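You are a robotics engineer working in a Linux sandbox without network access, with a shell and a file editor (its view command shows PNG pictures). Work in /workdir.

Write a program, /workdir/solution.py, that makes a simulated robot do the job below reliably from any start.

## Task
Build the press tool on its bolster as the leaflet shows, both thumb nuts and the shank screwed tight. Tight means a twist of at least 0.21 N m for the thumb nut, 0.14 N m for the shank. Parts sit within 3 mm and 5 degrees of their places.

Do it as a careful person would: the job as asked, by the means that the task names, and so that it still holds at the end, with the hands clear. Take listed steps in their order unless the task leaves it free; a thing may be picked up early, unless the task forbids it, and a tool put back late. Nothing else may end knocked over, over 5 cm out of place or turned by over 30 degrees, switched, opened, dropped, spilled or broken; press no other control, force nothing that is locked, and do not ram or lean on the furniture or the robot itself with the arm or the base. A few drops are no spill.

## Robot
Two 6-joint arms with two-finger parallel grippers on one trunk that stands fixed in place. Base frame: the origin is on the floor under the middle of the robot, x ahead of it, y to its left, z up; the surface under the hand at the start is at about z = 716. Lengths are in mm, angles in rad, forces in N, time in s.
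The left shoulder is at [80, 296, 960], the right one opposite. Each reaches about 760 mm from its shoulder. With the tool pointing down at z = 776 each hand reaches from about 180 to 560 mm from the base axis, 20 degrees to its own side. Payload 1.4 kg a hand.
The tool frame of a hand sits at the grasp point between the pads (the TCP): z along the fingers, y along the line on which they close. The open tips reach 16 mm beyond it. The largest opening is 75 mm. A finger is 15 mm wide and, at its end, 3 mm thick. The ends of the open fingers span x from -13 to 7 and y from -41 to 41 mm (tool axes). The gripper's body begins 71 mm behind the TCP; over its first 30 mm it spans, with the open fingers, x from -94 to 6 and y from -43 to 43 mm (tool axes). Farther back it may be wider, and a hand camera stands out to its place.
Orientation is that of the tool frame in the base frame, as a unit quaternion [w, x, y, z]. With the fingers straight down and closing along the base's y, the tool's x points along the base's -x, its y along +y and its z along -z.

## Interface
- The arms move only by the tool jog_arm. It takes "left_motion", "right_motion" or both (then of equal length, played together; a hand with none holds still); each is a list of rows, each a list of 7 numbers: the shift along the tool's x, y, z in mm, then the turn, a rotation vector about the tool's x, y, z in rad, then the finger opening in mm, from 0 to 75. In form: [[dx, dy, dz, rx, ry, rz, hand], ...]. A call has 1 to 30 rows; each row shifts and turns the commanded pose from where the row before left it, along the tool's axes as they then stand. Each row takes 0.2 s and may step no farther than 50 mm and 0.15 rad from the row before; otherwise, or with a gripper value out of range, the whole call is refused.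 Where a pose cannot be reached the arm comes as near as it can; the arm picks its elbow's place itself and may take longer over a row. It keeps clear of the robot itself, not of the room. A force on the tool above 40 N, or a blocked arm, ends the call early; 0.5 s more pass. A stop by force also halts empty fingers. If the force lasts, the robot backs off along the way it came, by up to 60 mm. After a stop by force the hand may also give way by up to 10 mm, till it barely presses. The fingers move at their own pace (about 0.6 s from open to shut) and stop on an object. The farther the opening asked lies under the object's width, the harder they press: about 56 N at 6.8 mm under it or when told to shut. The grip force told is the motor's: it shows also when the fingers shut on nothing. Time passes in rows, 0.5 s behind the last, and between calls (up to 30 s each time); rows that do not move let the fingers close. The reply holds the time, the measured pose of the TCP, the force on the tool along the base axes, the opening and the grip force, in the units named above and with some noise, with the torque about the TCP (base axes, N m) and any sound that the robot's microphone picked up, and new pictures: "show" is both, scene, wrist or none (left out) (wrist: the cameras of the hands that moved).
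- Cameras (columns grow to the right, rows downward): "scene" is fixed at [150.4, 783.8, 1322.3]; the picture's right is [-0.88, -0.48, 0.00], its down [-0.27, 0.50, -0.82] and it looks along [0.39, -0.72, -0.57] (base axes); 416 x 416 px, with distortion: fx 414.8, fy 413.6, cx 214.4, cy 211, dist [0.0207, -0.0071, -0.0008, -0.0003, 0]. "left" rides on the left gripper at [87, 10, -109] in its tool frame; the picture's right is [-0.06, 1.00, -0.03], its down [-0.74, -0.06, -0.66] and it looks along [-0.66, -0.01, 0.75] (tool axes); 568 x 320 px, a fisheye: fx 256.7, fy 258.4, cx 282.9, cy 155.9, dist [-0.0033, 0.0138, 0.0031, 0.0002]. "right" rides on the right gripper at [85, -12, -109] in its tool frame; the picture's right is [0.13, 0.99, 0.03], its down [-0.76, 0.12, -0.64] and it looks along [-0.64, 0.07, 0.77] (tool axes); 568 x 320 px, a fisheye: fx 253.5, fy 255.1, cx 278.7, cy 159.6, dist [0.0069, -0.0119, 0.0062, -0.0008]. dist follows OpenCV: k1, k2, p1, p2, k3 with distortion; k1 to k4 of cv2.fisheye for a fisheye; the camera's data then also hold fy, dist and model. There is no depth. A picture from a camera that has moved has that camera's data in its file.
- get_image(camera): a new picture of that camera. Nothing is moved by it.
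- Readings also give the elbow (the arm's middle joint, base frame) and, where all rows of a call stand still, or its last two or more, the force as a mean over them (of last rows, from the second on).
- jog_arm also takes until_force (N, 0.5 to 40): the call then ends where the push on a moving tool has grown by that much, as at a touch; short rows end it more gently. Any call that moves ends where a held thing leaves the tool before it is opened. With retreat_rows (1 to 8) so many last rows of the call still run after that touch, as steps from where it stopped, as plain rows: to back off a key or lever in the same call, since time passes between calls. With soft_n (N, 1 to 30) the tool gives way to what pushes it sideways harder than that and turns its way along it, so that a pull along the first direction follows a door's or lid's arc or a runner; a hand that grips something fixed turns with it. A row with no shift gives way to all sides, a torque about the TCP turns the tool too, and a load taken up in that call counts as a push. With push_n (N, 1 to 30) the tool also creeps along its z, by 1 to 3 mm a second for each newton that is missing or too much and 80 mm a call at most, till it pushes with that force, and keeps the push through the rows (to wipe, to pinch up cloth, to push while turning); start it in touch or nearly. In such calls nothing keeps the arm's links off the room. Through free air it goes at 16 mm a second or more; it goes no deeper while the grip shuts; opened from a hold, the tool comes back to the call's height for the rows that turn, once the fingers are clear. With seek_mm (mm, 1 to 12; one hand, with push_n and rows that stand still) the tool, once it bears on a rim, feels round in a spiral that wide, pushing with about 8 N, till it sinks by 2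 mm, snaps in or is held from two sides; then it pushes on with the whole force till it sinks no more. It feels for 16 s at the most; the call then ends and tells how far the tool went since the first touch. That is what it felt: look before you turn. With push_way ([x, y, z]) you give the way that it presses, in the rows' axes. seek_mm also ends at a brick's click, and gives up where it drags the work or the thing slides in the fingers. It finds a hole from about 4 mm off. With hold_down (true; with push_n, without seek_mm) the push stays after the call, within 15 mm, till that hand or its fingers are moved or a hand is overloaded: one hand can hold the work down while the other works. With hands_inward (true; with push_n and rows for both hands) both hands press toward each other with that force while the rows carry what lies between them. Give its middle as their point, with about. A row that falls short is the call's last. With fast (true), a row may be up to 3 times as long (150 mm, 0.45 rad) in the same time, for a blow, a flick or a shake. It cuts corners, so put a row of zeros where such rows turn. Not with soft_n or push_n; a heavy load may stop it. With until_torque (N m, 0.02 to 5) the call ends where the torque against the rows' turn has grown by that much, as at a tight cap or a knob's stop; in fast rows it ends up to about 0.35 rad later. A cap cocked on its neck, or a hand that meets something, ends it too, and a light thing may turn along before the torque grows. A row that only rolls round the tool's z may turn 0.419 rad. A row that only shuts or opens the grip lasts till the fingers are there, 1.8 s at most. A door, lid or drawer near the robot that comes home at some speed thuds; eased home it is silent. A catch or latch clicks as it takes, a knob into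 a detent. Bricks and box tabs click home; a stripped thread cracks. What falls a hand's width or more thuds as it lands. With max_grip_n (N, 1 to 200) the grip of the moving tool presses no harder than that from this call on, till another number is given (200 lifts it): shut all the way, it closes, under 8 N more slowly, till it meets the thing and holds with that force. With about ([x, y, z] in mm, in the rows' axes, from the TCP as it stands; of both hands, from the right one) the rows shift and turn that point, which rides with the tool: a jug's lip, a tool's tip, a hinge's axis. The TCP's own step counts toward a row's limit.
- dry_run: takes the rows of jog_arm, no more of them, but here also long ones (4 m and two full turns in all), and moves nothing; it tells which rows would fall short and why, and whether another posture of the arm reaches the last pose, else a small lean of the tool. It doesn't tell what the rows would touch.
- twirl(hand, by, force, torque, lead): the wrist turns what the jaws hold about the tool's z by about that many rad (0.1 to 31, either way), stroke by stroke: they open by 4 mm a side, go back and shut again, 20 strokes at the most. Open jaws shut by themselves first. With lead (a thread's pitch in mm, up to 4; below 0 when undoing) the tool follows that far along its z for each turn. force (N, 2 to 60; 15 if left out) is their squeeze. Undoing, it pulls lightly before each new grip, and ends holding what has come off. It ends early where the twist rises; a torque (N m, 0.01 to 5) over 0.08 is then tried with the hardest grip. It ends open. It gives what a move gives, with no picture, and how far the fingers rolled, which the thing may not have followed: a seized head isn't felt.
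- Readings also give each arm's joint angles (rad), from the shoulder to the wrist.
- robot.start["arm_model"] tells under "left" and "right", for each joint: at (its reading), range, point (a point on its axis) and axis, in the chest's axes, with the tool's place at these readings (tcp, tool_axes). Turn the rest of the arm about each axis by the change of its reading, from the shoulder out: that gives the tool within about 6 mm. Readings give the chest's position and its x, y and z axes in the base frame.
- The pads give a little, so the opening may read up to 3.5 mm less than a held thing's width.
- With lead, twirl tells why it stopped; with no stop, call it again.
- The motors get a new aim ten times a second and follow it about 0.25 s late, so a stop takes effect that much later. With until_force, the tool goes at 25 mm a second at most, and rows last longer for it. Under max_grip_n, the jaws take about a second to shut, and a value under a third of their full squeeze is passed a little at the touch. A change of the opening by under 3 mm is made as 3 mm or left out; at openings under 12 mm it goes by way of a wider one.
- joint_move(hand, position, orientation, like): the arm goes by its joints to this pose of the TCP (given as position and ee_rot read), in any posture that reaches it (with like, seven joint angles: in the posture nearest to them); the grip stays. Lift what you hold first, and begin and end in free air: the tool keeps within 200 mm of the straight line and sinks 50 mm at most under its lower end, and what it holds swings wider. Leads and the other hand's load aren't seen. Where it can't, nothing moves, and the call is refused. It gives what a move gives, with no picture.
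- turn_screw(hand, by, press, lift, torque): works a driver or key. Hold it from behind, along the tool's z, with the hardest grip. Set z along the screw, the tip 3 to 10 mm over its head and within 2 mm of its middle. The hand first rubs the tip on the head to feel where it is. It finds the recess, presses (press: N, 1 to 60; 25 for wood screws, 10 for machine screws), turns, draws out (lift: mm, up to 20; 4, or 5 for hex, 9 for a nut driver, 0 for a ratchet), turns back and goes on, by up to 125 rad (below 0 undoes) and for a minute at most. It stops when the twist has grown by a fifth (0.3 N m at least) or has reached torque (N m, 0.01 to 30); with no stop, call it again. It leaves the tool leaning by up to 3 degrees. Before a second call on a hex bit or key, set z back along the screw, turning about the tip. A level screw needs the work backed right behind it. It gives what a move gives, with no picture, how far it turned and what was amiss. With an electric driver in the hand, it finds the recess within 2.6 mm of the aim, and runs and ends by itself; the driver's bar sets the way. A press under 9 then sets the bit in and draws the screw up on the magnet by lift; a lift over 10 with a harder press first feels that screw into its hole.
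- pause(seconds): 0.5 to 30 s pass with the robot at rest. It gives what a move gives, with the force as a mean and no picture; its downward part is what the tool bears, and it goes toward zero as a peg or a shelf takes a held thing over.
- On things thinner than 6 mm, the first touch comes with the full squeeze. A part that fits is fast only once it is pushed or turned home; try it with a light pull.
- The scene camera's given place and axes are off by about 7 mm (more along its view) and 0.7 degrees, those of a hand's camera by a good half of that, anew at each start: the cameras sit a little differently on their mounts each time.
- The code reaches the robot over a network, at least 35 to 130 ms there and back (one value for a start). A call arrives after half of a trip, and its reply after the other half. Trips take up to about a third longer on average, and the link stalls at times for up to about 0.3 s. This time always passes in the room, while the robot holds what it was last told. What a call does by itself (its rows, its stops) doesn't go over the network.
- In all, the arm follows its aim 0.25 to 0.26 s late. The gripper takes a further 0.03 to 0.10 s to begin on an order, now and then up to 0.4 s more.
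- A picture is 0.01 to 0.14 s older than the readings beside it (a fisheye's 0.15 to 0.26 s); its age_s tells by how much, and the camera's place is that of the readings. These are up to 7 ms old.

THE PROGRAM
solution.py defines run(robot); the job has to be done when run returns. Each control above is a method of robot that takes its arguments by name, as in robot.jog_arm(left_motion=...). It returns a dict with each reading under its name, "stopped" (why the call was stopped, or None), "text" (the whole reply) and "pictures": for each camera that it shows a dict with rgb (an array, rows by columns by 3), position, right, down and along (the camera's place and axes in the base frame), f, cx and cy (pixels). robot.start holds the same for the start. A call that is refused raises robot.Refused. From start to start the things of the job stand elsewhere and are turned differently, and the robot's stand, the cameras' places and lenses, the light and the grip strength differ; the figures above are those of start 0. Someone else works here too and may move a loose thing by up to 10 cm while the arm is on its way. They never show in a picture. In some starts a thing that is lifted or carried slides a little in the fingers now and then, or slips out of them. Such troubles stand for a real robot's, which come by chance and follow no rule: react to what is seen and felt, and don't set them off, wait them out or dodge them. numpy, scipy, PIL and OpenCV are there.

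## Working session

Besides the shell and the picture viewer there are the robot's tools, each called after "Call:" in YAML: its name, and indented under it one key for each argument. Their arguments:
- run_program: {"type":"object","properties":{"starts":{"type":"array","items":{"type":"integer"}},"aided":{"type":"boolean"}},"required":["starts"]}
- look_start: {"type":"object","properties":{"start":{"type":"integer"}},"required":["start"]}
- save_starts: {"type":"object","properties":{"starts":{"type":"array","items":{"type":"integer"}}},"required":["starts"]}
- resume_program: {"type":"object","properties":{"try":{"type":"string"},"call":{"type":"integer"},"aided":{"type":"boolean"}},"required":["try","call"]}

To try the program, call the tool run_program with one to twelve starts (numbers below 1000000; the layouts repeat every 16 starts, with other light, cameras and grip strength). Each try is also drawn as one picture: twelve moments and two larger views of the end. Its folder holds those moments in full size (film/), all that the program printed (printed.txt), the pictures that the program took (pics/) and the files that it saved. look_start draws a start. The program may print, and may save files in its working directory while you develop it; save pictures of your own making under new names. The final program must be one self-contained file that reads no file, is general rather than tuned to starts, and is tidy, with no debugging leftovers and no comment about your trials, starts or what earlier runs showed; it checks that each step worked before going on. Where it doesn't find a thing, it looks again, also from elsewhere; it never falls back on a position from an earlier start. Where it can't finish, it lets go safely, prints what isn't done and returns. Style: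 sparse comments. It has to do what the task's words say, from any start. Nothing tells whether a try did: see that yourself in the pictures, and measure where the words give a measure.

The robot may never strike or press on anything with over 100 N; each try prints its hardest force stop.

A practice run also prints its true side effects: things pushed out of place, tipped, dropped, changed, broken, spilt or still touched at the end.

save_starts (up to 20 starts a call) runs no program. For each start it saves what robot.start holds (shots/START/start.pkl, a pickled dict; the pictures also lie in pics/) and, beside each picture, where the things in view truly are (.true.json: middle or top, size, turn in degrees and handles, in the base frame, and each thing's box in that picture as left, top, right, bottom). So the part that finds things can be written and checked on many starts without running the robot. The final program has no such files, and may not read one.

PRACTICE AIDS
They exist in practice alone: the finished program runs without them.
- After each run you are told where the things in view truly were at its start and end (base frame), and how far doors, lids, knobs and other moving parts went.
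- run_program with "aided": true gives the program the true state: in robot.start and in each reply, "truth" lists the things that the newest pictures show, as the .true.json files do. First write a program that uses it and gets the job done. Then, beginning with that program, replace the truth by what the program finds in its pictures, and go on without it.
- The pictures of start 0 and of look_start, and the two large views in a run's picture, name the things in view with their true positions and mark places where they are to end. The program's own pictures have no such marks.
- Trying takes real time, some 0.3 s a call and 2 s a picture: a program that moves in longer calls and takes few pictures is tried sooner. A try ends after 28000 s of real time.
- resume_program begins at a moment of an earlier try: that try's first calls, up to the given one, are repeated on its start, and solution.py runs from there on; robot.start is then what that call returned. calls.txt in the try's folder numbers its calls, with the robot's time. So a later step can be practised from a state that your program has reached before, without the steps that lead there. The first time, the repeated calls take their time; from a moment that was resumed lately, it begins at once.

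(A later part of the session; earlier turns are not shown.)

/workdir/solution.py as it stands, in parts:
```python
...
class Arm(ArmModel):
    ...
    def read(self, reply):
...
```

```bash
cd /workdir && wc -l src/*.py && cat exp/e31.py && python -c "import ast;ast.parse(open('solution.py').read());print('ok')"
```

```text
  121 src/a_geom.py
  176 src/b_view.py
  153 src/c_model.py
  170 src/d_calib.py
  192 src/e_parts.py
  192 src/f_bench.py
  182 src/g_arm.py
  241 src/h_plan.py
  261 src/i_hand.py
   85 src/j_screw.py
   96 src/k_job.py
   85 src/z_dev.py
 1954 total
def experiment(robot):
    job=undump(STATE,robot)
    job.arms[0].partner, job.arms[1].partner = job.arms[::-1]
    job.bench.resize(job.bench.size)
    for p in job.bench.parts:
        p.shape=job.bench.shapes[p.name];p.put(p.T)
    for arm in job.arms:
        arm.read(robot.start)
        arm.parking=frame([200, 500 * arm.sign, 230], tool_axes(0.9 * arm.sign))
    p=job.bench.named("shank")[0];p.put(nudged(p.T,turn=np.pi*Z,about=p.solids[0].centre))
    DEV.limit=[0.6,1.5,1.5]
    job.build()
ok
```

```bash
cd /workdir && cat src/j_screw.py src/k_job.py
```

```text
# ---------------------------------------------------------------- screwing

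LIGHT_GRIP = 12


class Screwing:
    """Runs a part down the thread that it stands on, in strokes about its axis, and tightens it."""

    def __init__(self, bench, arms, part, start, thread):
        length = thread.length * bench.size
        self.bench, self.part, self.thread, self.height = bench, part, thread, length
        self.seat = Seat(start.pose @ frame(-length * Z), start.body, [length + max(start.mouths)])
        self.opening = part.shape.width + 12
        sweeps = [(self.sweep(arm, poses), arm, pitch) for arm in arms
                  for pitch, poses in zip(PITCHES, grasps(part.shape, part.T)) if 0.15 < pitch < 0.8]
        self.tools, self.arm, _ = max(sweeps, key=lambda sweep: len(sweep[0]) - 12 * sweep[2])
        note("SWEEP", len(self.tools), self.arm.side, _)
        if len(self.tools) < 3:
            raise Trouble(f"no hand can turn the {part.name}")

    def sweep(self, arm, poses):
        """The longest clockwise run of the tool poses round the part that the arm can go through."""
        postures = arm.postures(poses)
        free = [arm.leeway(q) > 0.25 and abs(q[5]) < 1.6 and clearance(self.bench, arm, T, self.opening, self.part, self.part.T) > 2
                for q, T in zip(postures, poses)]
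        runs = [list(run) for ok, run in itertools.groupby(range(23, -25, -1), free.__getitem__) if ok]
        return inv(self.part.T) @ poses[max(runs, key=len, default=[])]

    def pose(self, tool, above=0.0):
        return nudged(self.seat.T, (self.height + above) * Z) @ tool

    def run(self):
        arm, bench = self.arm, self.bench
        park(bench, arm.partner)
        arm.opening = self.opening
        travel(bench, arm, self.pose(self.tools[0], 35))
        self.height = height_left(bench, arm, self.part, self.seat)
        arm.reach(self.pose(self.tools[0], 30), (2.5, 2.5, 5), tries=3, turn=0.1)
        arm.follow(arm.line(self.pose(self.tools[0], 30), self.pose(self.tools[0], 2), 6))
        advance = self.thread.pitch * bench.size * (len(self.tools) - 1) / 24
        twists = []
        for _ in range(14):
            for _ in range(int(np.clip(self.height, 0, 2.5) / advance) + 1):
                twists.append(self.stroke(3.0 * (self.height > self.thread.length - 1 and len(twists) % 4 < 2)))
                if twists[-1] > np.median(twists) + 0.12:
                    break
            before, self.height = self.height, height_left(bench, arm, self.part, self.seat)
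            seated = twists[-1] > np.median(twists) + 0.1 or before - self.height < 0.4 * advance
            if self.height < 1.5 and seated and self.tighten(np.median(twists[:10])):
                withdraw(arm, 40)
                return
        raise Trouble(f"the {self.part.name} does not tighten")

    def stroke(self, push):
        """One turn of the hand with a light grip, which slips once the part is home; returns the twist felt."""
        arm = self.arm
        arm.reach(self.pose(self.tools[0]), (3, 3, 2), tries=3, turn=0.15)
        path = [arm.solve(self.pose(tool)) for tool in self.tools]
        arm.opening, arm.load = 0, -push
        arm.follow(path[1:], wait=1, fast=True, max_grip_n=LIGHT_GRIP)
        twist, gap = arm.twist, arm.gap
        note("STROKE", self.height, (path[-1] - arm.q) * 1e3, twist, gap, DEV.last[arm.side + "_finger_force"])
        arm.opening, arm.load = self.opening, 0.0
        arm.follow(path[-2::-1], wait=1, fast=True)
        if gap < self.part.shape.width - 4:
            raise Lost(self.part)
        return twist

    def tighten(self, idle):
        """Twists harder step by step with the full grip; idle is the twist that the hand feels in a free turn."""
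        arm, T = self.arm, self.pose(self.tools[0])
        arm.reach(T, (2, 2, 1.5), tries=3, turn=0.05)
        arm.grip(0)
        T = arm.pose
        for k in range(1, 25):
            arm.follow([arm.solve(nudged(T, turn=-0.025 * k * Z, about=self.part.centre))])
            note("TIGHT", k, (arm.command - arm.q) * 1e3, offset(T, arm.pose)[5] * 1e3, arm.twist, idle, DEV.last[arm.side + "_finger_force"])
            if arm.twist - idle > DEV.limit[0]:
                break
        DEV.limit.pop(0)
        arm.ease()
        arm.grip(self.opening)
        return True


# ---------------------------------------------------------------- the job

# Tool poses of the left hand for the survey: x, y, z, yaw, tilt, side lean. The right hand mirrors them.
SURVEY = [(250, 420, 165, 0.3, -0.5, 0), (260, 230, 165, -0.2, -0.5, 0.15), (270, 40, 155, -0.1, -0.45, -0.1),
          (390, 0, 155, -1.4, -0.05, 0.1), (470, 70, 155, 0.4, 0, -0.1), (400, 170, 180, -0.4, -0.2, 0),
          (390, 330, 155, 0.9, -0.2, 0.2), (270, 560, 160, 1.0, -0.3, 0), (380, 480, 165, 0, -0.2, -0.1),
          (480, 520, 160, 0.7, 0.2, 0), (510, 400, 155, -0.7, -0.05, 0), (520, 220, 155, 0.1, 0.1, 0.1),
          (470, 50, 160, -0.5, 0.15, 0), (380, 120, 160, 0.8, 0, 0)]

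# The leaflet's steps: the plate that gives the place, places along it, levels of the seat and of the openings,
# free slide, push, whether to stir, and the thread (length, pitch, twist in N m) that takes it on from there.
Thread = namedtuple("Thread", "length pitch twist")
Step = namedtuple("Step", "name base places level mouths slack force stir thread", defaults=[False, None])
STEPS = [Step("dowel", "bolster", (-DOWEL_X, DOWEL_X), 4, [22], 0, 18),
         Step("die plate", "bolster", (0,), 22, [62], 0, 18),
         Step("spacer", "bolster", (-DOWEL_X, DOWEL_X), 36, [62], 12, 12),
         Step("stripper plate", "bolster", (0,), 46, [62], 0, 18),
         Step("pillar", "bolster", (-PILLAR_X, PILLAR_X), 4, [22], 0, 18),
         Step("spring", "bolster", (-PILLAR_X, PILLAR_X), 22, [104], 20, 6),
         Step("bush", "bolster", (-PILLAR_X, PILLAR_X), 66, [104], 15, 18),
         Step("punch plate", "bolster", (0,), 72, [104, 88], 0, 18),
         Step("thin punch", "punch plate", (-PUNCH_X, PUNCH_X), -24, [14], 0, 12, True),
         Step("thick punch", "punch plate", (0,), -24, [14], 0, 12, True),
         Step("head plate", "punch plate", (0,), 24, [48], 0, 18),
         Step("thumb nut", "punch plate", (-DOWEL_X, DOWEL_X), 43.5, [48], 0, 6, thread=Thread(7.5, 1.25, 0.21)),
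         Step("shank", "head plate", (0,), 8, [12], 0, 6, thread=Thread(6, 1.5, 0.14))]


class Builder:
    def __init__(self, robot):
        self.arms = [Arm(robot, side) for side in ("left", "right")]
        self.arms[0].partner, self.arms[1].partner = self.arms[::-1]
        self.bench = None

    def survey_poses(self, arm):
        poses = [frame([x, arm.sign * y, z], tool_axes(arm.sign * yaw, tilt, arm.sign * side))
                 for x, y, z, yaw, tilt, side in SURVEY]
        return [T for T in poses if arm.leeway(arm.postures(T)) > 0.03]

    def survey(self):
        """Calibrates both arms and finds the parts."""
        self.arms[1].follow([self.arms[1].solve(self.arms[1].parking)])
        shots = []
        for arm in self.arms:
            taken, fingers = [], []
            for n, T in enumerate(self.survey_poses(arm)):
                arm.opening = 0
                arm.follow([arm.solve(T)], 2)
                taken.append((arm.picture(), arm, arm.q, arm.command - arm.q, 0))
                if n in (1, 5):
                    fingers.append((taken[-1][0], 0))
                    for gap in (75, 35):
                        arm.grip(gap)
                        fingers.append((arm.picture(), arm.gap))
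            arm.follow([arm.solve(arm.parking)])
            arm.fit_mount(fingers)
            shots += [Shot(*state) for state in taken]
        self.bench = Bench(shots)
        self.bench.find(shots)
        self.bench.built = self.bench.named("bolster")
        note("SURVEY", self.bench.size, self.bench.missing())
        dump("survey", (self, shots))

    def install(self, step, x):
        bench, size = self.bench, self.bench.size
        goal = Seat(frame(np.array([x, 0, step.level]) * size), sorted(bench.built, key=lambda p: p.name != step.base),
                    [(mouth - step.level) * size for mouth in step.mouths], step.slack, step.force, step.stir)
        for _ in range(6):
            part = min((p for p in bench.named(step.name) if p not in bench.built), key=lambda p: norm(p.T[:3, 3] - goal.T[:3, 3]))
            note("PLAN", step.name, x, part.centre)
            start, _ = plan(bench, self.arms, part, goal)
            park(bench, start.arm.partner)
            hold = pick(bench, part, start)
            _, stop = plan(bench, self.arms, part, goal)
            hold.put(stop)
            if stop.seat is goal and height_left(bench, start.arm, part, goal) < 2.6:
                part.put(goal.T if part.shape.round else part.T)
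                if step.thread:
                    Screwing(bench, self.arms, part, goal, step.thread).run()
                bench.built.append(part)
                return
        raise Trouble(f"the {step.name} is not in its place")

    def build(self):
        if self.bench is None:
            self.survey()
        for step, x in [(step, x) for step in STEPS for x in step.places][len(self.bench.built) - 1:]:
            dump("state_" + step.name, self)
            self.install(step, x)
        dump("state_end", self)
        for arm in self.arms:
            park(self.bench, arm)


def run(robot):
    Builder(robot).build()
```

Call:
resume_program:
  try: "023_start9"
  call: 929

```text
start 9: the program ran to its end; ended at 1547 s after 53 calls; force stops 0; side effects: pt head is still touched; picture: runs/026_start9/film.png
truly, at the start (base frame, mm): guide pillar middle [488.0, 359.0, 771.0], turned -70.0 degrees; long dowel middle [524.0, 264.0, 751.0], turned -87.0 degrees; brass spacer middle [651.0, 324.0, 724.0], turned 97.0 degrees; pillar spring middle [342.0, 354.0, 740.0], turned 147.0 degrees; bronze guide bush middle [359.0, 435.0, 731.0], turned -35.0 degrees; guide pillar middle [506.0, 312.0, 771.0], turned 85.0 degrees; long dowel middle [541.0, 217.0, 751.0], turned -65.0 degrees; brass spacer middle [335.0, -114.0, 724.0], turned -9.0 degrees; pillar spring middle [719.0, 256.0, 740.0], turned 58.0 degrees; bronze guide bush middle [313.0, 451.0, 731.0], turned 50.0 degrees; die plate middle [326.0, -9.0, 726.0], turned -67.0 degrees; stripper plate middle [360.0, -368.0, 724.0], turned 91.0 degrees; punch plate middle [555.0, -341.0, 742.0], turned -105.0 degrees; thin punch middle [352.0, 165.0, 742.0], turned -26.0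 degrees; thick punch middle [604.0, 438.0, 742.0], turned 134.0 degrees; thin punch middle [543.0, 23.0, 742.0], turned 144.0 degrees
truly, at the end (base frame, mm): guide pillar middle [461.0, 40.0, 771.0], turned -26.0 degrees; pillar spring middle [461.0, 41.0, 762.0], turned 36.0 degrees; bronze guide bush middle [453.0, -92.0, 795.0], turned -87.0 degrees; guide pillar middle [453.0, -92.0, 771.0], turned -116.0 degrees; pillar spring middle [454.0, -91.0, 762.0], turned -23.0 degrees; bronze guide bush middle [461.0, 40.0, 795.0], turned 90.0 degrees; die plate middle [459.0, -25.0, 747.0], turned -94.0 degrees; stripper plate middle [458.0, -26.0, 768.0], turned -94.0 degrees; punch plate middle [456.0, -27.0, 812.0], turned 86.0 degrees; head plate middle [456.0, -27.0, 818.0], turned -94.0 degrees; thumb nut middle [335.0, 288.0, 727.0], turned 134.0 degrees; thumb nut middle [454.0, -63.0, 838.0], turned -9.0 degrees; shank middle [367.0, 25.0, 731.0], turned -17.0 degrees; bolster middle [458.0, -25.0, 730.0], turned -94.0 degrees; press tool leaflet middle [740.0, -57.0, 846.0], turned -82.0 degrees; pin stand middle [489.0, 279.0, 731.0], turned -70.0 degrees
EXC <run_path>.Lost: the thumb nut is not where it was
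```

```bash
cd /workdir && cat src/g_arm.py src/i_hand.py
```

```text
# ---------------------------------------------------------------- moving an arm

ROW_SHIFT, ROW_TURN = 40.0, 0.13
APPROACH = np.array([1, 1, 1, -1, 1, 1])  # the way in which each joint comes to rest
IDLE = APPROACH * [0.6, 0.2, 0, 0.3, 0.5, 0.5]  # share of the friction that keeps the gears on one flank
RUN_UP = 0.013
SCATTER = np.array([1.2, 2.5, 4.5, 2.2, 1.5, 2.0]) * 1e-3

# A joint's lead by: friction, friction under weight, weight, load, and local errors forward and back.
LEAD_MEAN = np.array([[5, 8.5, 7.5, 13, 12.5, 13], [1.7] * 6, [0, -0.6, -0.5, -3, -3, 0], [1] * 6, [0] * 6, [0] * 6]).T
LEAD_SPREAD = np.array([[2.5] * 6, [0.3] * 6, [0.3, 0.3, 0.4, 3, 3, 1], [0.3] * 6,
                        [1, 3, 3, 2, 1.5, 1.5], [1, 6, 4, 2, 1.5, 1.5]]).T


def tool_axes(yaw, tilt=0.0, side=0.0):
    """Fingers down with the camera opposite yaw; tilt leans the fingertips toward yaw."""
    return rot(yaw * Z) @ rot(-tilt * Y) @ rot(side * X) @ np.diag([-1.0, 1, -1])


class Arm(ArmModel):
    """Drives an arm by its joints, commanding each ahead of its goal by its friction and load."""

    def __init__(self, robot, side):
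        super().__init__(side, robot.start)
        self.robot, self.sign = robot, 1 if side == "left" else -1
        self.command, self.synced = self.zero.copy(), True
        self.way = np.zeros(6)
        self.habit, self.habit_cov = LEAD_MEAN.copy(), LEAD_SPREAD[..., None] ** 2 * np.eye(6)
        self.held, self.grasp, self.load = None, np.eye(4), 0.0
        self.partner, self.parking = None, frame([200, 500 * self.sign, 230], tool_axes(0.9 * self.sign))
        self.read(robot.start)
        self.opening = min(self.gap, 75)

    def read(self, reply):
        q = np.array(reply[self.side + "_joint angles"])[JOINTS]
        told = frame(reply[self.side + "_position"] - BENCH_HEIGHT * Z, quat_matrix(reply[self.side + "_ee_rot"]))
        T, J, _ = self.chain(q)
        scale = np.array([10, 10, 10, 1e3, 1e3, 1e3])
        J = J * scale[:, None]
        self.q = q + solve(J.T @ J + 1e6 * np.eye(6), J.T @ (offset(T, told) * scale))
        self.gap = reply[self.side + "_finger_gap"]
        self.twist = -told[:3, 2] @ reply[self.side + "_torque"]

    @property
    def pose(self):
        return self.true_pose(self.q, self.command - self.q)

    @property
    def parked(self):
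        return norm(offset(self.pose, self.parking)[:3]) < 60

    def rates(self):
        """How the held part, or else the tool, moves with each joint."""
        T, J, _ = self.chain(self.q)
        return np.vstack([J[:3] + cross(J[3:].T, T[:3, :3] @ self.grasp[:3, 3]).T, J[3:]])

    def rows_to(self, command, pace):
        step = offset(self.chain(self.command)[0], self.chain(command)[0]) / pace
        for count in itertools.count(2 + int(max(norm(step[:3]) / ROW_SHIFT, norm(step[3:]) / ROW_TURN))):
            poses = [self.chain(q)[0] for q in np.linspace(self.command, command, count)]
            steps = np.array([[*D[:3, 3], *rotvec(D)] for D in (inv(a) @ b for a, b in zip(poses, poses[1:]))])
            if norm(steps[:, :3]).max() < 49 * pace and norm(steps[:, 3:]).max() < 0.148 * pace:
                self.command = command
                return steps.tolist()

    def send(self, commands, rest=0, wait=0, **options):
        low = np.maximum(self.limits[0] + 0.01, [-9, -9, STRAIGHT_ELBOW + 0.12, -9, -9, -9])
        pace, still = 2.5 if options.get("fast") else 1, [[0.0] * 6]
        steps = [step for command in commands for step in self.rows_to(command.clip(low, self.limits[1] - 0.01), pace)]
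        rows = [step + [float(self.opening)] for step in still * wait + steps + still * rest]
        for k in range(0, len(rows), 30):
            reply = self.robot.jog_arm(**{self.side + "_motion": rows[k:k + 30]}, **options)
            self.read(reply)
            if reply["stopped"]:
                self.command, self.synced = self.q.copy(), False
                raise Trouble(f"the {self.side} arm was stopped: {reply['stopped']}")

    def sync(self):
        """Eases the joints by an absolute command, which ends any drift of the rows. Needs free air."""
        command = self.q + self.lead(self.q, IDLE)
        T = self.chain(command)[0]
        half = rotvec(T) / 2
        try:
            self.read(self.robot.joint_move(hand=self.side, position=(T[:3, 3] + BENCH_HEIGHT * Z).tolist(),
                                            orientation=[np.cos(norm(half)), *np.sin(norm(half)) * unit(half)],
                                            like=np.insert(command, 2, 0).tolist()))
            self.command, self.synced = command, True
        except self.robot.Refused as why:
            note("!! refused", why)
            self.ease()

    def lead_terms(self, q, way):
        weight, load = self.weight(q), 1e3 * self.load * self.chain(q)[1][2] / STIFFNESS
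        return 1e-3 * np.array([way, way * abs(weight), weight, load, (1 + way) / 2, (1 - way) / 2]).T

    def lead(self, q, way):
        """How far ahead to command joints that go this way (-1 to 1)."""
        return (self.habit * self.lead_terms(q, way)).sum(1)

    def learn(self, way, goal):
        """Kalman update of the leads from how far the joints came to rest from their goal."""
        terms = self.lead_terms(goal, way) * ((way != 0) | (abs(goal - self.q) > 2.5 * SCATTER))[:, None]
        spread = np.einsum("jab,jb->ja", self.habit_cov, terms)
        gain = spread / ((spread * terms).sum(1) + SCATTER ** 2)[:, None]
        self.habit += gain * (goal - self.q).clip(-5 * SCATTER, 5 * SCATTER)[:, None]
        self.habit_cov -= gain[:, :, None] * spread[:, None]
        self.habit_cov[:, 4:, 4:] += 0.03 * LEAD_SPREAD[:, 4:, None] ** 2 * np.eye(2)

    def follow(self, path, rest=0, **options):
        commands = []
        for a, b in zip([self.q, *path], path):
            self.way = np.clip(self.way + (b - a) / 0.002, -1, 1)
            commands.append(b + self.lead(b, self.way))
        if norm(path[-1] - self.q) > 0.3:
            self.habit[:, 4:] = self.habit_cov[:, 4:] = self.habit_cov[:, :, 4:] = 0
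            self.habit_cov[:, 4:, 4:] = LEAD_SPREAD[:, 4:, None] ** 2 * np.eye(2)
        self.send(commands, rest, **options)

    def line(self, A, B, step):
        """Joint angles along the straight way from pose A to pose B."""
        move = offset(A, B)
        shares = np.linspace(0, 1, int(max(norm(move[:3]), 150 * norm(move[3:])) / step) + 2)[1:]
        return [self.solve(nudged(A, t * move[:3], t * move[3:])) for t in shares]

    def ease(self):
        self.send([self.q + self.lead(self.q, IDLE)])

    def trim(self, need):
        """Turns some joints by small angles, each with a run-up so that it slides to its goal."""
        moving, goal = need != 0, self.q + need
        back = APPROACH * np.minimum(APPROACH * need - RUN_UP, 0) * moving
        start = self.q + back
        commands = [start + self.lead(start, np.where(back, -APPROACH, IDLE))] * 2 * int(back.any())
        if back[1]:
            self.send(commands[:1])
            self.learn(np.sign(back), start)
            commands, goal[1] = [], max(goal[1], self.q[1])
        lead = self.lead(goal, np.where(moving, APPROACH, IDLE))
        commands += [0.3 * start + 0.7 * goal + lead] + [goal + lead] * 3
        self.way = np.where(moving, APPROACH, self.way)
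        self.send(commands + [goal + self.lead(goal, IDLE)])
        self.learn(APPROACH * moving, goal)
        note("    trim", (need * 1e3).round(), "left", ((goal - self.q) * 1e3).round())

    def reach(self, T, within, above=0.0, tries=6, turn=0.015):
        """Brings the tool to T, judged at the held part's foot; with above, to where a dip ends at T."""
        for attempt in range(tries + 1):
            rates, weigh = self.rates(), np.diag(1 / np.array([*within, 0.018, 0.018, turn]))
            miss = offset(self.pose @ self.grasp, T @ self.grasp) + above * rates[:, 1] / rates[2, 1]
            if above:
                weigh[:2, 2] = -weigh[:2, :2] @ rates[:2, 1] / rates[2, 1]
            miss, rates = weigh @ miss, weigh @ rates
            note("    reach", attempt, miss[:3] * within, miss[3:], norm(miss))
            if norm(miss) < 1.25 or attempt == tries:
                return norm(miss)
            choices = []
            for joints in np.array(list(itertools.product((0, 1), repeat=6)))[1:]:
                need = solve((rates * joints).T @ (rates * joints) + 50 * np.eye(6), (rates * joints).T @ miss)
                choices.append((norm(miss - rates @ need) ** 2 + ((rates * joints * SCATTER) ** 2).sum(), need * joints))
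            self.trim(min(choices, key=lambda choice: choice[0])[1].clip(-0.12, 0.12))

    def dip(self, depth, force):
        """Lowers the tool by the shoulder alone, whose path friction cannot bend, and then presses."""
        rates, held = self.rates(), self.command.copy()
        shoulder = np.eye(6)[1]
        held[1] = (self.q + self.lead(self.q, APPROACH))[1]
        commands = [held - shoulder * d / rates[2, 1] for d in np.linspace(2, depth + 2, 2 + int(depth / 4))]
        self.send(commands + [commands[-1] - share * force * rates[2] / STIFFNESS for share in (0, 0.6, 1)])

    def grip(self, opening):
        self.opening = min(opening, 75)
        self.send([], 1, max_grip_n=200)

    def picture(self):
        return self.robot.get_image(camera=self.side)["pictures"][self.side]

    def shoot(self):
        other, T = self.partner, self.partner.pose
        other_hand = [solid.at(T) for solid in other.hand(other.gap) + other.camera if not other.parked]
        return Shot(self.picture(), self, self.q, self.command - self.q, self.gap, other_hand)


# ---------------------------------------------------------------- handling a part

SLIPS = corners(np.arange(-8, 8.1), [0], np.arange(-7, 7.1))
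AIMS = corners(*[np.arange(-4, 4.1, 0.2)] * 2, [0]).reshape(41, 41, 3)
WIGGLE = np.array([12, 20, 16, 22, 22, 18]) * 1e-3
STEEL = 77e-6  # N / mm^3


class Lost(Trouble):
    """A part is not where it was thought to be."""

    def __init__(self, part):
        super().__init__(f"the {part.name} is not where it was")
        self.part = part


class Hold:
    """A part in an arm's fingers. It may slide and pitch between the pads, so both cameras watch it."""

    def __init__(self, bench, arm, part, shot):
        self.bench, self.arm, self.part = bench, arm, part
        arm.held, arm.grasp, arm.load = part, inv(shot.tool) @ part.T, STEEL * part.shape.volume
        self.track([shot])

    def track(self, shots):
        part, others = self.part, [p for p in self.bench.parts if p is not self.part]
        tool, G = shots[0].tool, self.arm.grasp
        part.put(tool @ frame(G[:3, 3] * [1, 0, 1], tool_axes(0, np.arctan2(-G[0, 2], -G[2, 2])).T))
        pad, shifts = tool @ frame(PAD), SLIPS @ tool[:3, :3].T
        lever = norm(carry(inv(pad), part.skin)[:, ::2]).max()
        pitches = np.arange(-int(0.4 * lever), int(0.4 * lever) + 1) / lever
        turns = [nudged(np.eye(4), turn=pitch * tool[:3, 1], about=pad[:3, 3]) for pitch in pitches]
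        depth = 1.0 if shots[1:] else 0.01
        odds = -np.log1p(norm(SLIPS / [1, 1, depth ** 3]) ** 2) - 1.5 * np.log1p((pitches[:, None] / 0.02) ** 2)
        for shot, lines in zip(shots, (part.rims, part.outline)):
            points, tangents = lines(shot, others)
            plain = shot.without_edges([p.outline(shot, self.bench.parts) for p in others if p.gap_to(part) < 40])
            odds += [plain.agreement(carry(T, points), tangents @ T[:3, :3].T, shifts) for T in turns]
            odds -= len(points) * (0.015 * norm(SLIPS) + 0.008 * lever * abs(pitches)[:, None])
        i, j = np.unravel_index(odds.argmax(), odds.shape)
        part.put(frame(shifts[j]) @ turns[i] @ part.T)
        spread = [0.2 + 0.5 * depth, 0.3, 0.7 * depth, 0.004, (0.1 + 0.6 * depth) / lever, 0.008 * (not part.shape.round)]
        fit = fit_pose([part], shots, others, spread, pad, (2, 1.5, 1.2))
        self.arm.grasp = inv(tool) @ part.T
        note("  track", SLIPS[j, ::2], round(pitches[i] * 1e3), fit[0][:6] * [1, 1, 1, 1e3, 1e3, 1e3], fit[2])

    def check(self):
        if self.arm.gap < self.part.shape.width - 3.5:
            raise Lost(self.part)

    def foot(self, seat):
        """Where the part is against its seat."""
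        return (self.arm.pose @ self.arm.grasp)[:3, 3] - seat.T[:3, 3]

    def height(self, seat):
        """How far the part's highest end is above its seat."""
        ends = np.outer([-1, 1], np.max(self.part.shape.bores[:, 0], initial=0) * X)
        return carry(inv(seat.T) @ self.arm.pose @ self.arm.grasp, ends)[:, 2].max()

    def tool(self, seat, shift):
        return nudged(seat.T @ self.spin, shift) @ inv(self.arm.grasp)

    def sight(self, seat):
        self.check()
        shots = watch(self.bench, self.arm, seat.body)
        self.track(shots)
        note("  SIGHT", self.foot(seat), offset(seat.T @ self.spin, self.arm.pose @ self.arm.grasp)[3:] * 1e3)
        dump("sight", (shots, self.bench.parts, self.part, seat))

    def put(self, stop):
        arm, seat = self.arm, stop.seat
        foot, top = self.foot(seat), max(seat.mouths, default=0)
        engaged = norm(foot[:2]) < 3.5 and foot[2] < top - 1.5
        wanted = inv(seat.T) @ arm.pose if engaged else stop.tool
        across = (wanted @ arm.grasp)[:3, 1]
        self.spin = frame(R=rot((heading(across) - np.pi / 2 if self.part.shape.round else np.pi * (across[1] < 0)) * Z))
        if not engaged:
            withdraw(arm, 30)
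            travel(self.bench, arm, self.tool(seat, (top + 14) * Z))
            look(self.bench, arm)
        if seat.mouths:
            post = lookout(self.bench, arm.partner, self.part, [arm.q, arm.postures(self.tool(seat, 0 * Z))])
            if post is not None:
                arm.partner.opening = 0
                travel(self.bench, arm.partner, post)
                look(self.bench, arm.partner)
            self.insert(seat, stop.lift)
            self.part.put(nudged(seat.T, max(0, self.foot(seat)[2]) * (stop.lift == 0) * Z))
        else:
            arm.reach(self.tool(seat, 4 * Z), (3, 3, 2.5))
            self.lower(seat, 0, seat.force)
            self.part.put(nudged(seat.T, self.foot(seat) * [1, 1, 0]))
        release(arm, min(stop.opening, self.part.shape.width + 12))

    def insert(self, seat, goal):
        """Brings the part down to a height over its seat, backing off and starting afresh where it jams."""
        self.sight(seat)
        for force, back in [(6, 0), (12, 0), (18, 3), (18, 3), (18, max(seat.mouths) + 8)] * 3:
            for mouth in seat.mouths:
                if self.height(seat) > mouth - 1.5:
                    self.enter(seat, mouth)
            height = self.lower(seat, goal, min(force, seat.force))
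            if height > goal + 1.2:
                self.sight(seat)
            if self.height(seat) < goal + (1.2 if force < seat.force else 2.4):
                return
            if back:
                withdraw(self.arm, back if back < 8 else back - height)
        raise Trouble(f"the {self.part.name} jams")

    def enter(self, seat, mouth):
        """Pecks at the likeliest spot that is left until the part drops into the opening."""
        odds = (1 + norm(AIMS / 0.8) ** 2) ** -2
        for attempt in range(20):
            aim = AIMS.reshape(-1, 3)[blur(odds, 2.5).argmax()]
            self.arm.reach(self.tool(seat, aim + mouth * Z), (2, 2, 2), above=6, tries=4)
            self.sight(seat)
            self.arm.reach(self.tool(seat, aim + mouth * Z), (0.5, 0.5, 3.5), above=5.5, tries=4,
                           turn=0.03 if self.part.shape.round else 0.004)
            self.arm.dip(self.foot(seat)[2] - mouth, 2.5)
            foot = self.foot(seat) - mouth * Z
            self.sight(seat)
            if -2 < self.height(seat) - mouth < -0.5:
                self.lower(seat, mouth - 4, 4)
                self.sight(seat)
            note("PECK", self.part.name, attempt, aim[:2], foot, self.foot(seat)[:2], self.height(seat) - mouth)
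            if self.height(seat) < mouth - 2:
                return
            odds *= 1 - 0.6 * np.exp(-(norm(AIMS - foot * [1, 1, 0]) / 0.9) ** 2)
        raise Trouble(f"the {self.part.name} does not go in")

    def lower(self, seat, goal, most):
        """Guides the part down to a height over its seat, pressing and wiggling where it sticks."""
        arm, force = self.arm, 0.0
        height = self.foot(seat)[2]
        while height > goal:
            path = arm.line(self.tool(seat, height * Z), self.tool(seat, max(goal - 2, height - (8 if force else 20)) * Z), 2.5)
            way = np.tanh((path[-1] - arm.solve(self.tool(seat, height * Z))) / 0.003)
            path += path[-1:] * (1 if not force else 14 if seat.stir else 5)
            beats = np.arange(len(path))[::-1, None] * (force > 0)
            stir = np.sin(2.6 * (beats // 2) + [0, np.pi / 2, 0]) * [1, 1, 0] * (beats > 1) * (force / 2 + 2)
            push = (stir - force / 2 * Z if seat.stir else -force * Z) @ arm.rates()[:3] / STIFFNESS
            push = push / max(1, abs(push).max() / 0.3) + WIGGLE * np.sin(beats * [1.6, 1.9, 1.4, 1.5, 1.3, 1.7])
            arm.send([q + arm.lead(q, way) + extra for q, extra in zip(path, push)])
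            before, height = height, self.foot(seat)[2]
            note("  lower", force, self.foot(seat), offset(seat.T @ self.spin, arm.pose @ arm.grasp)[3:] * 1e3, felt(arm)[0])
            if before - height < (1.5 if force else 4):
                if force >= most or force and height < goal + 1.2:
                    break
                force = min(force + 6, most)
        return height


def look(bench, arm, slack=1.0):
    """A registered picture; it is taken again if the arm seems to have crept."""
    for _ in range(2):
        shot = arm.shoot()
        if arm.held:
            arm.held.put(shot.tool @ arm.grasp)
        if norm(bench.register(shot, slack).wobble / WOBBLE) < 8:
            break
        note("!! again", shot.wobble / WOBBLE)
        arm.send([], 3)
    if arm.held:
        arm.held.put(shot.tool @ arm.grasp)
    return shot


def watch(bench, arm, body):
    """Pictures of a body of parts, lined up with its first, from an arm and from the other unless that is parked."""
    shots = [look(bench, viewer, 1.5) for viewer in [arm] + [arm.partner] * (not arm.partner.parked)]
    base, whole = body[0], bench.group(body[0])
    shares = [bench.align(shot, whole, 1.5 * WOBBLE) for shot in shots]
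    if max(shares) < 0.45 and bench.settle(whole, shots, 16) < 0.4:
        raise Lost(whole[0])
    if base is not whole[0]:
        before = base.T
        fit = fit_pose([base], shots, bench.parts, [0.7, 0.7, 0.3, 0.002, 0.002, 0.008])
        move_all([p for p in whole if p.centre[2] > before[2, 3] - 1 and p is not base], base.T @ inv(before))
        note("  base", fit[0][:6] * [1, 1, 1, 1e3, 1e3, 1e3], fit[2])
    return [shot for shot in shots if bench.align(shot, [base], WOBBLE) > 0.45 or shot.arm is arm]


def height_left(bench, arm, part, seat):
    """Looks how far a part that was let go still stands above its seat."""
    expected = (part.T - seat.T)[2, 3]
    shots = watch(bench, arm, seat.body)
    plains = [shot.without_edges([p.outline(shot, bench.parts) for p in seat.body]) for shot in shots]
    heights = np.arange(-2, max(seat.mouths) + 1.5, 0.5)
    merits = -2.5 * np.log1p(((heights - expected) / 1.5) ** 2)
    for (k, height), view in itertools.product(enumerate(heights), plains):
        part.put(nudged(seat.T, height * Z))
        merits[k] += view.agreement(*part.rims(view, bench.parts), np.zeros((1, 3)))[0]
        merits[k] += 15 * part.tint(view, bench.parts) * (part.colour not in ("grey", "gold"))
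    height = heights[merits.argmax()]
    part.put(nudged(seat.T, height * Z))
    fit = fit_pose([part], shots, bench.parts, [0.5, 0.5, 0.5, 0.004, 0.004, 0.006], reaches=(2, 1.5, 1.2))
    note("SEEN", part.name, expected, height, max(merits), max(merits[abs(heights - height) > 2.5]), best_shift([part], plains, bench.parts, 0.5, 0.5)[0], offset(seat.T, part.T)[:3], fit[2])
    dump("seen", (shots, bench.parts, part, seat))
    return (part.T - seat.T)[2, 3]


def travel(bench, arm, T):
    if not arm.synced:
        arm.sync()
    arm.bias[:] = 0
    arm.follow(route(bench, arm, arm.solve(T)))
    arm.sync()


def park(bench, arm):
    if not arm.parked:
        travel(bench, arm, arm.parking)


def withdraw(arm, height):
    arm.follow([raised(arm, arm.q, arm.pose[2, 3] + z) for z in np.linspace(0, height, int(height / 7) + 2)[1:]], 1)


def release(arm, opening):
    part, arm.load = arm.held, 0.0
    arm.ease()
    arm.grip(opening)
    arm.held, arm.grasp = None, np.eye(4)
    withdraw(arm, 14 + max(0, part.skin[:, 2].max() - carry(arm.pose, TIP * Z)[2]))


def confirm(bench, part, shot, radius):
    """Updates a part's place from a close picture, or raises Lost."""
    before = part.T
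    share = bench.settle(bench.group(part), [shot], radius)
    evidence = bench.evidence(part, [shot])
    note("  confirm", offset(before, part.T)[[0, 1, 5]] * [1, 1, 1e3], share, evidence)
    dump("confirm", (shot, bench.parts, part))
    if evidence is not None and evidence < 0.08:
        raise Lost(part)


def pick(bench, part, stop):
    arm = stop.arm
    part.put(stop.seat.T)
    hover = (14 + max(0, part.solids[0].points[:, 2].max() - carry(part.T @ stop.tool, TIP * Z)[2])) * Z
    arm.opening = stop.opening
    travel(bench, arm, nudged(part.T @ stop.tool, hover))
    confirm(bench, part, look(bench, arm), 4)
    T = part.T @ stop.tool
    arm.reach(nudged(T, hover - 4 * Z), (2.5, 2.5, 5), tries=3, turn=0.03)
    arm.follow(arm.line(nudged(T, hover - 4 * Z), nudged(T, 5 * Z), 6))
    arm.reach(T, (1.4, 1.4, 1.0), turn=0.03)
    arm.grip(0)
    note("GRIP", part.name, arm.gap - part.shape.width, offset(T, arm.pose)[:3])
    if not -2.5 < arm.gap - part.shape.width < 1.2:
        arm.grip(max(arm.gap + 8, stop.opening))
        withdraw(arm, hover[2])
        raise Lost(part)
    shot = look(bench, arm)
    hold = Hold(bench, arm, part, shot)
    dump("grip", (shot, bench.parts, part))
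    return hold
```

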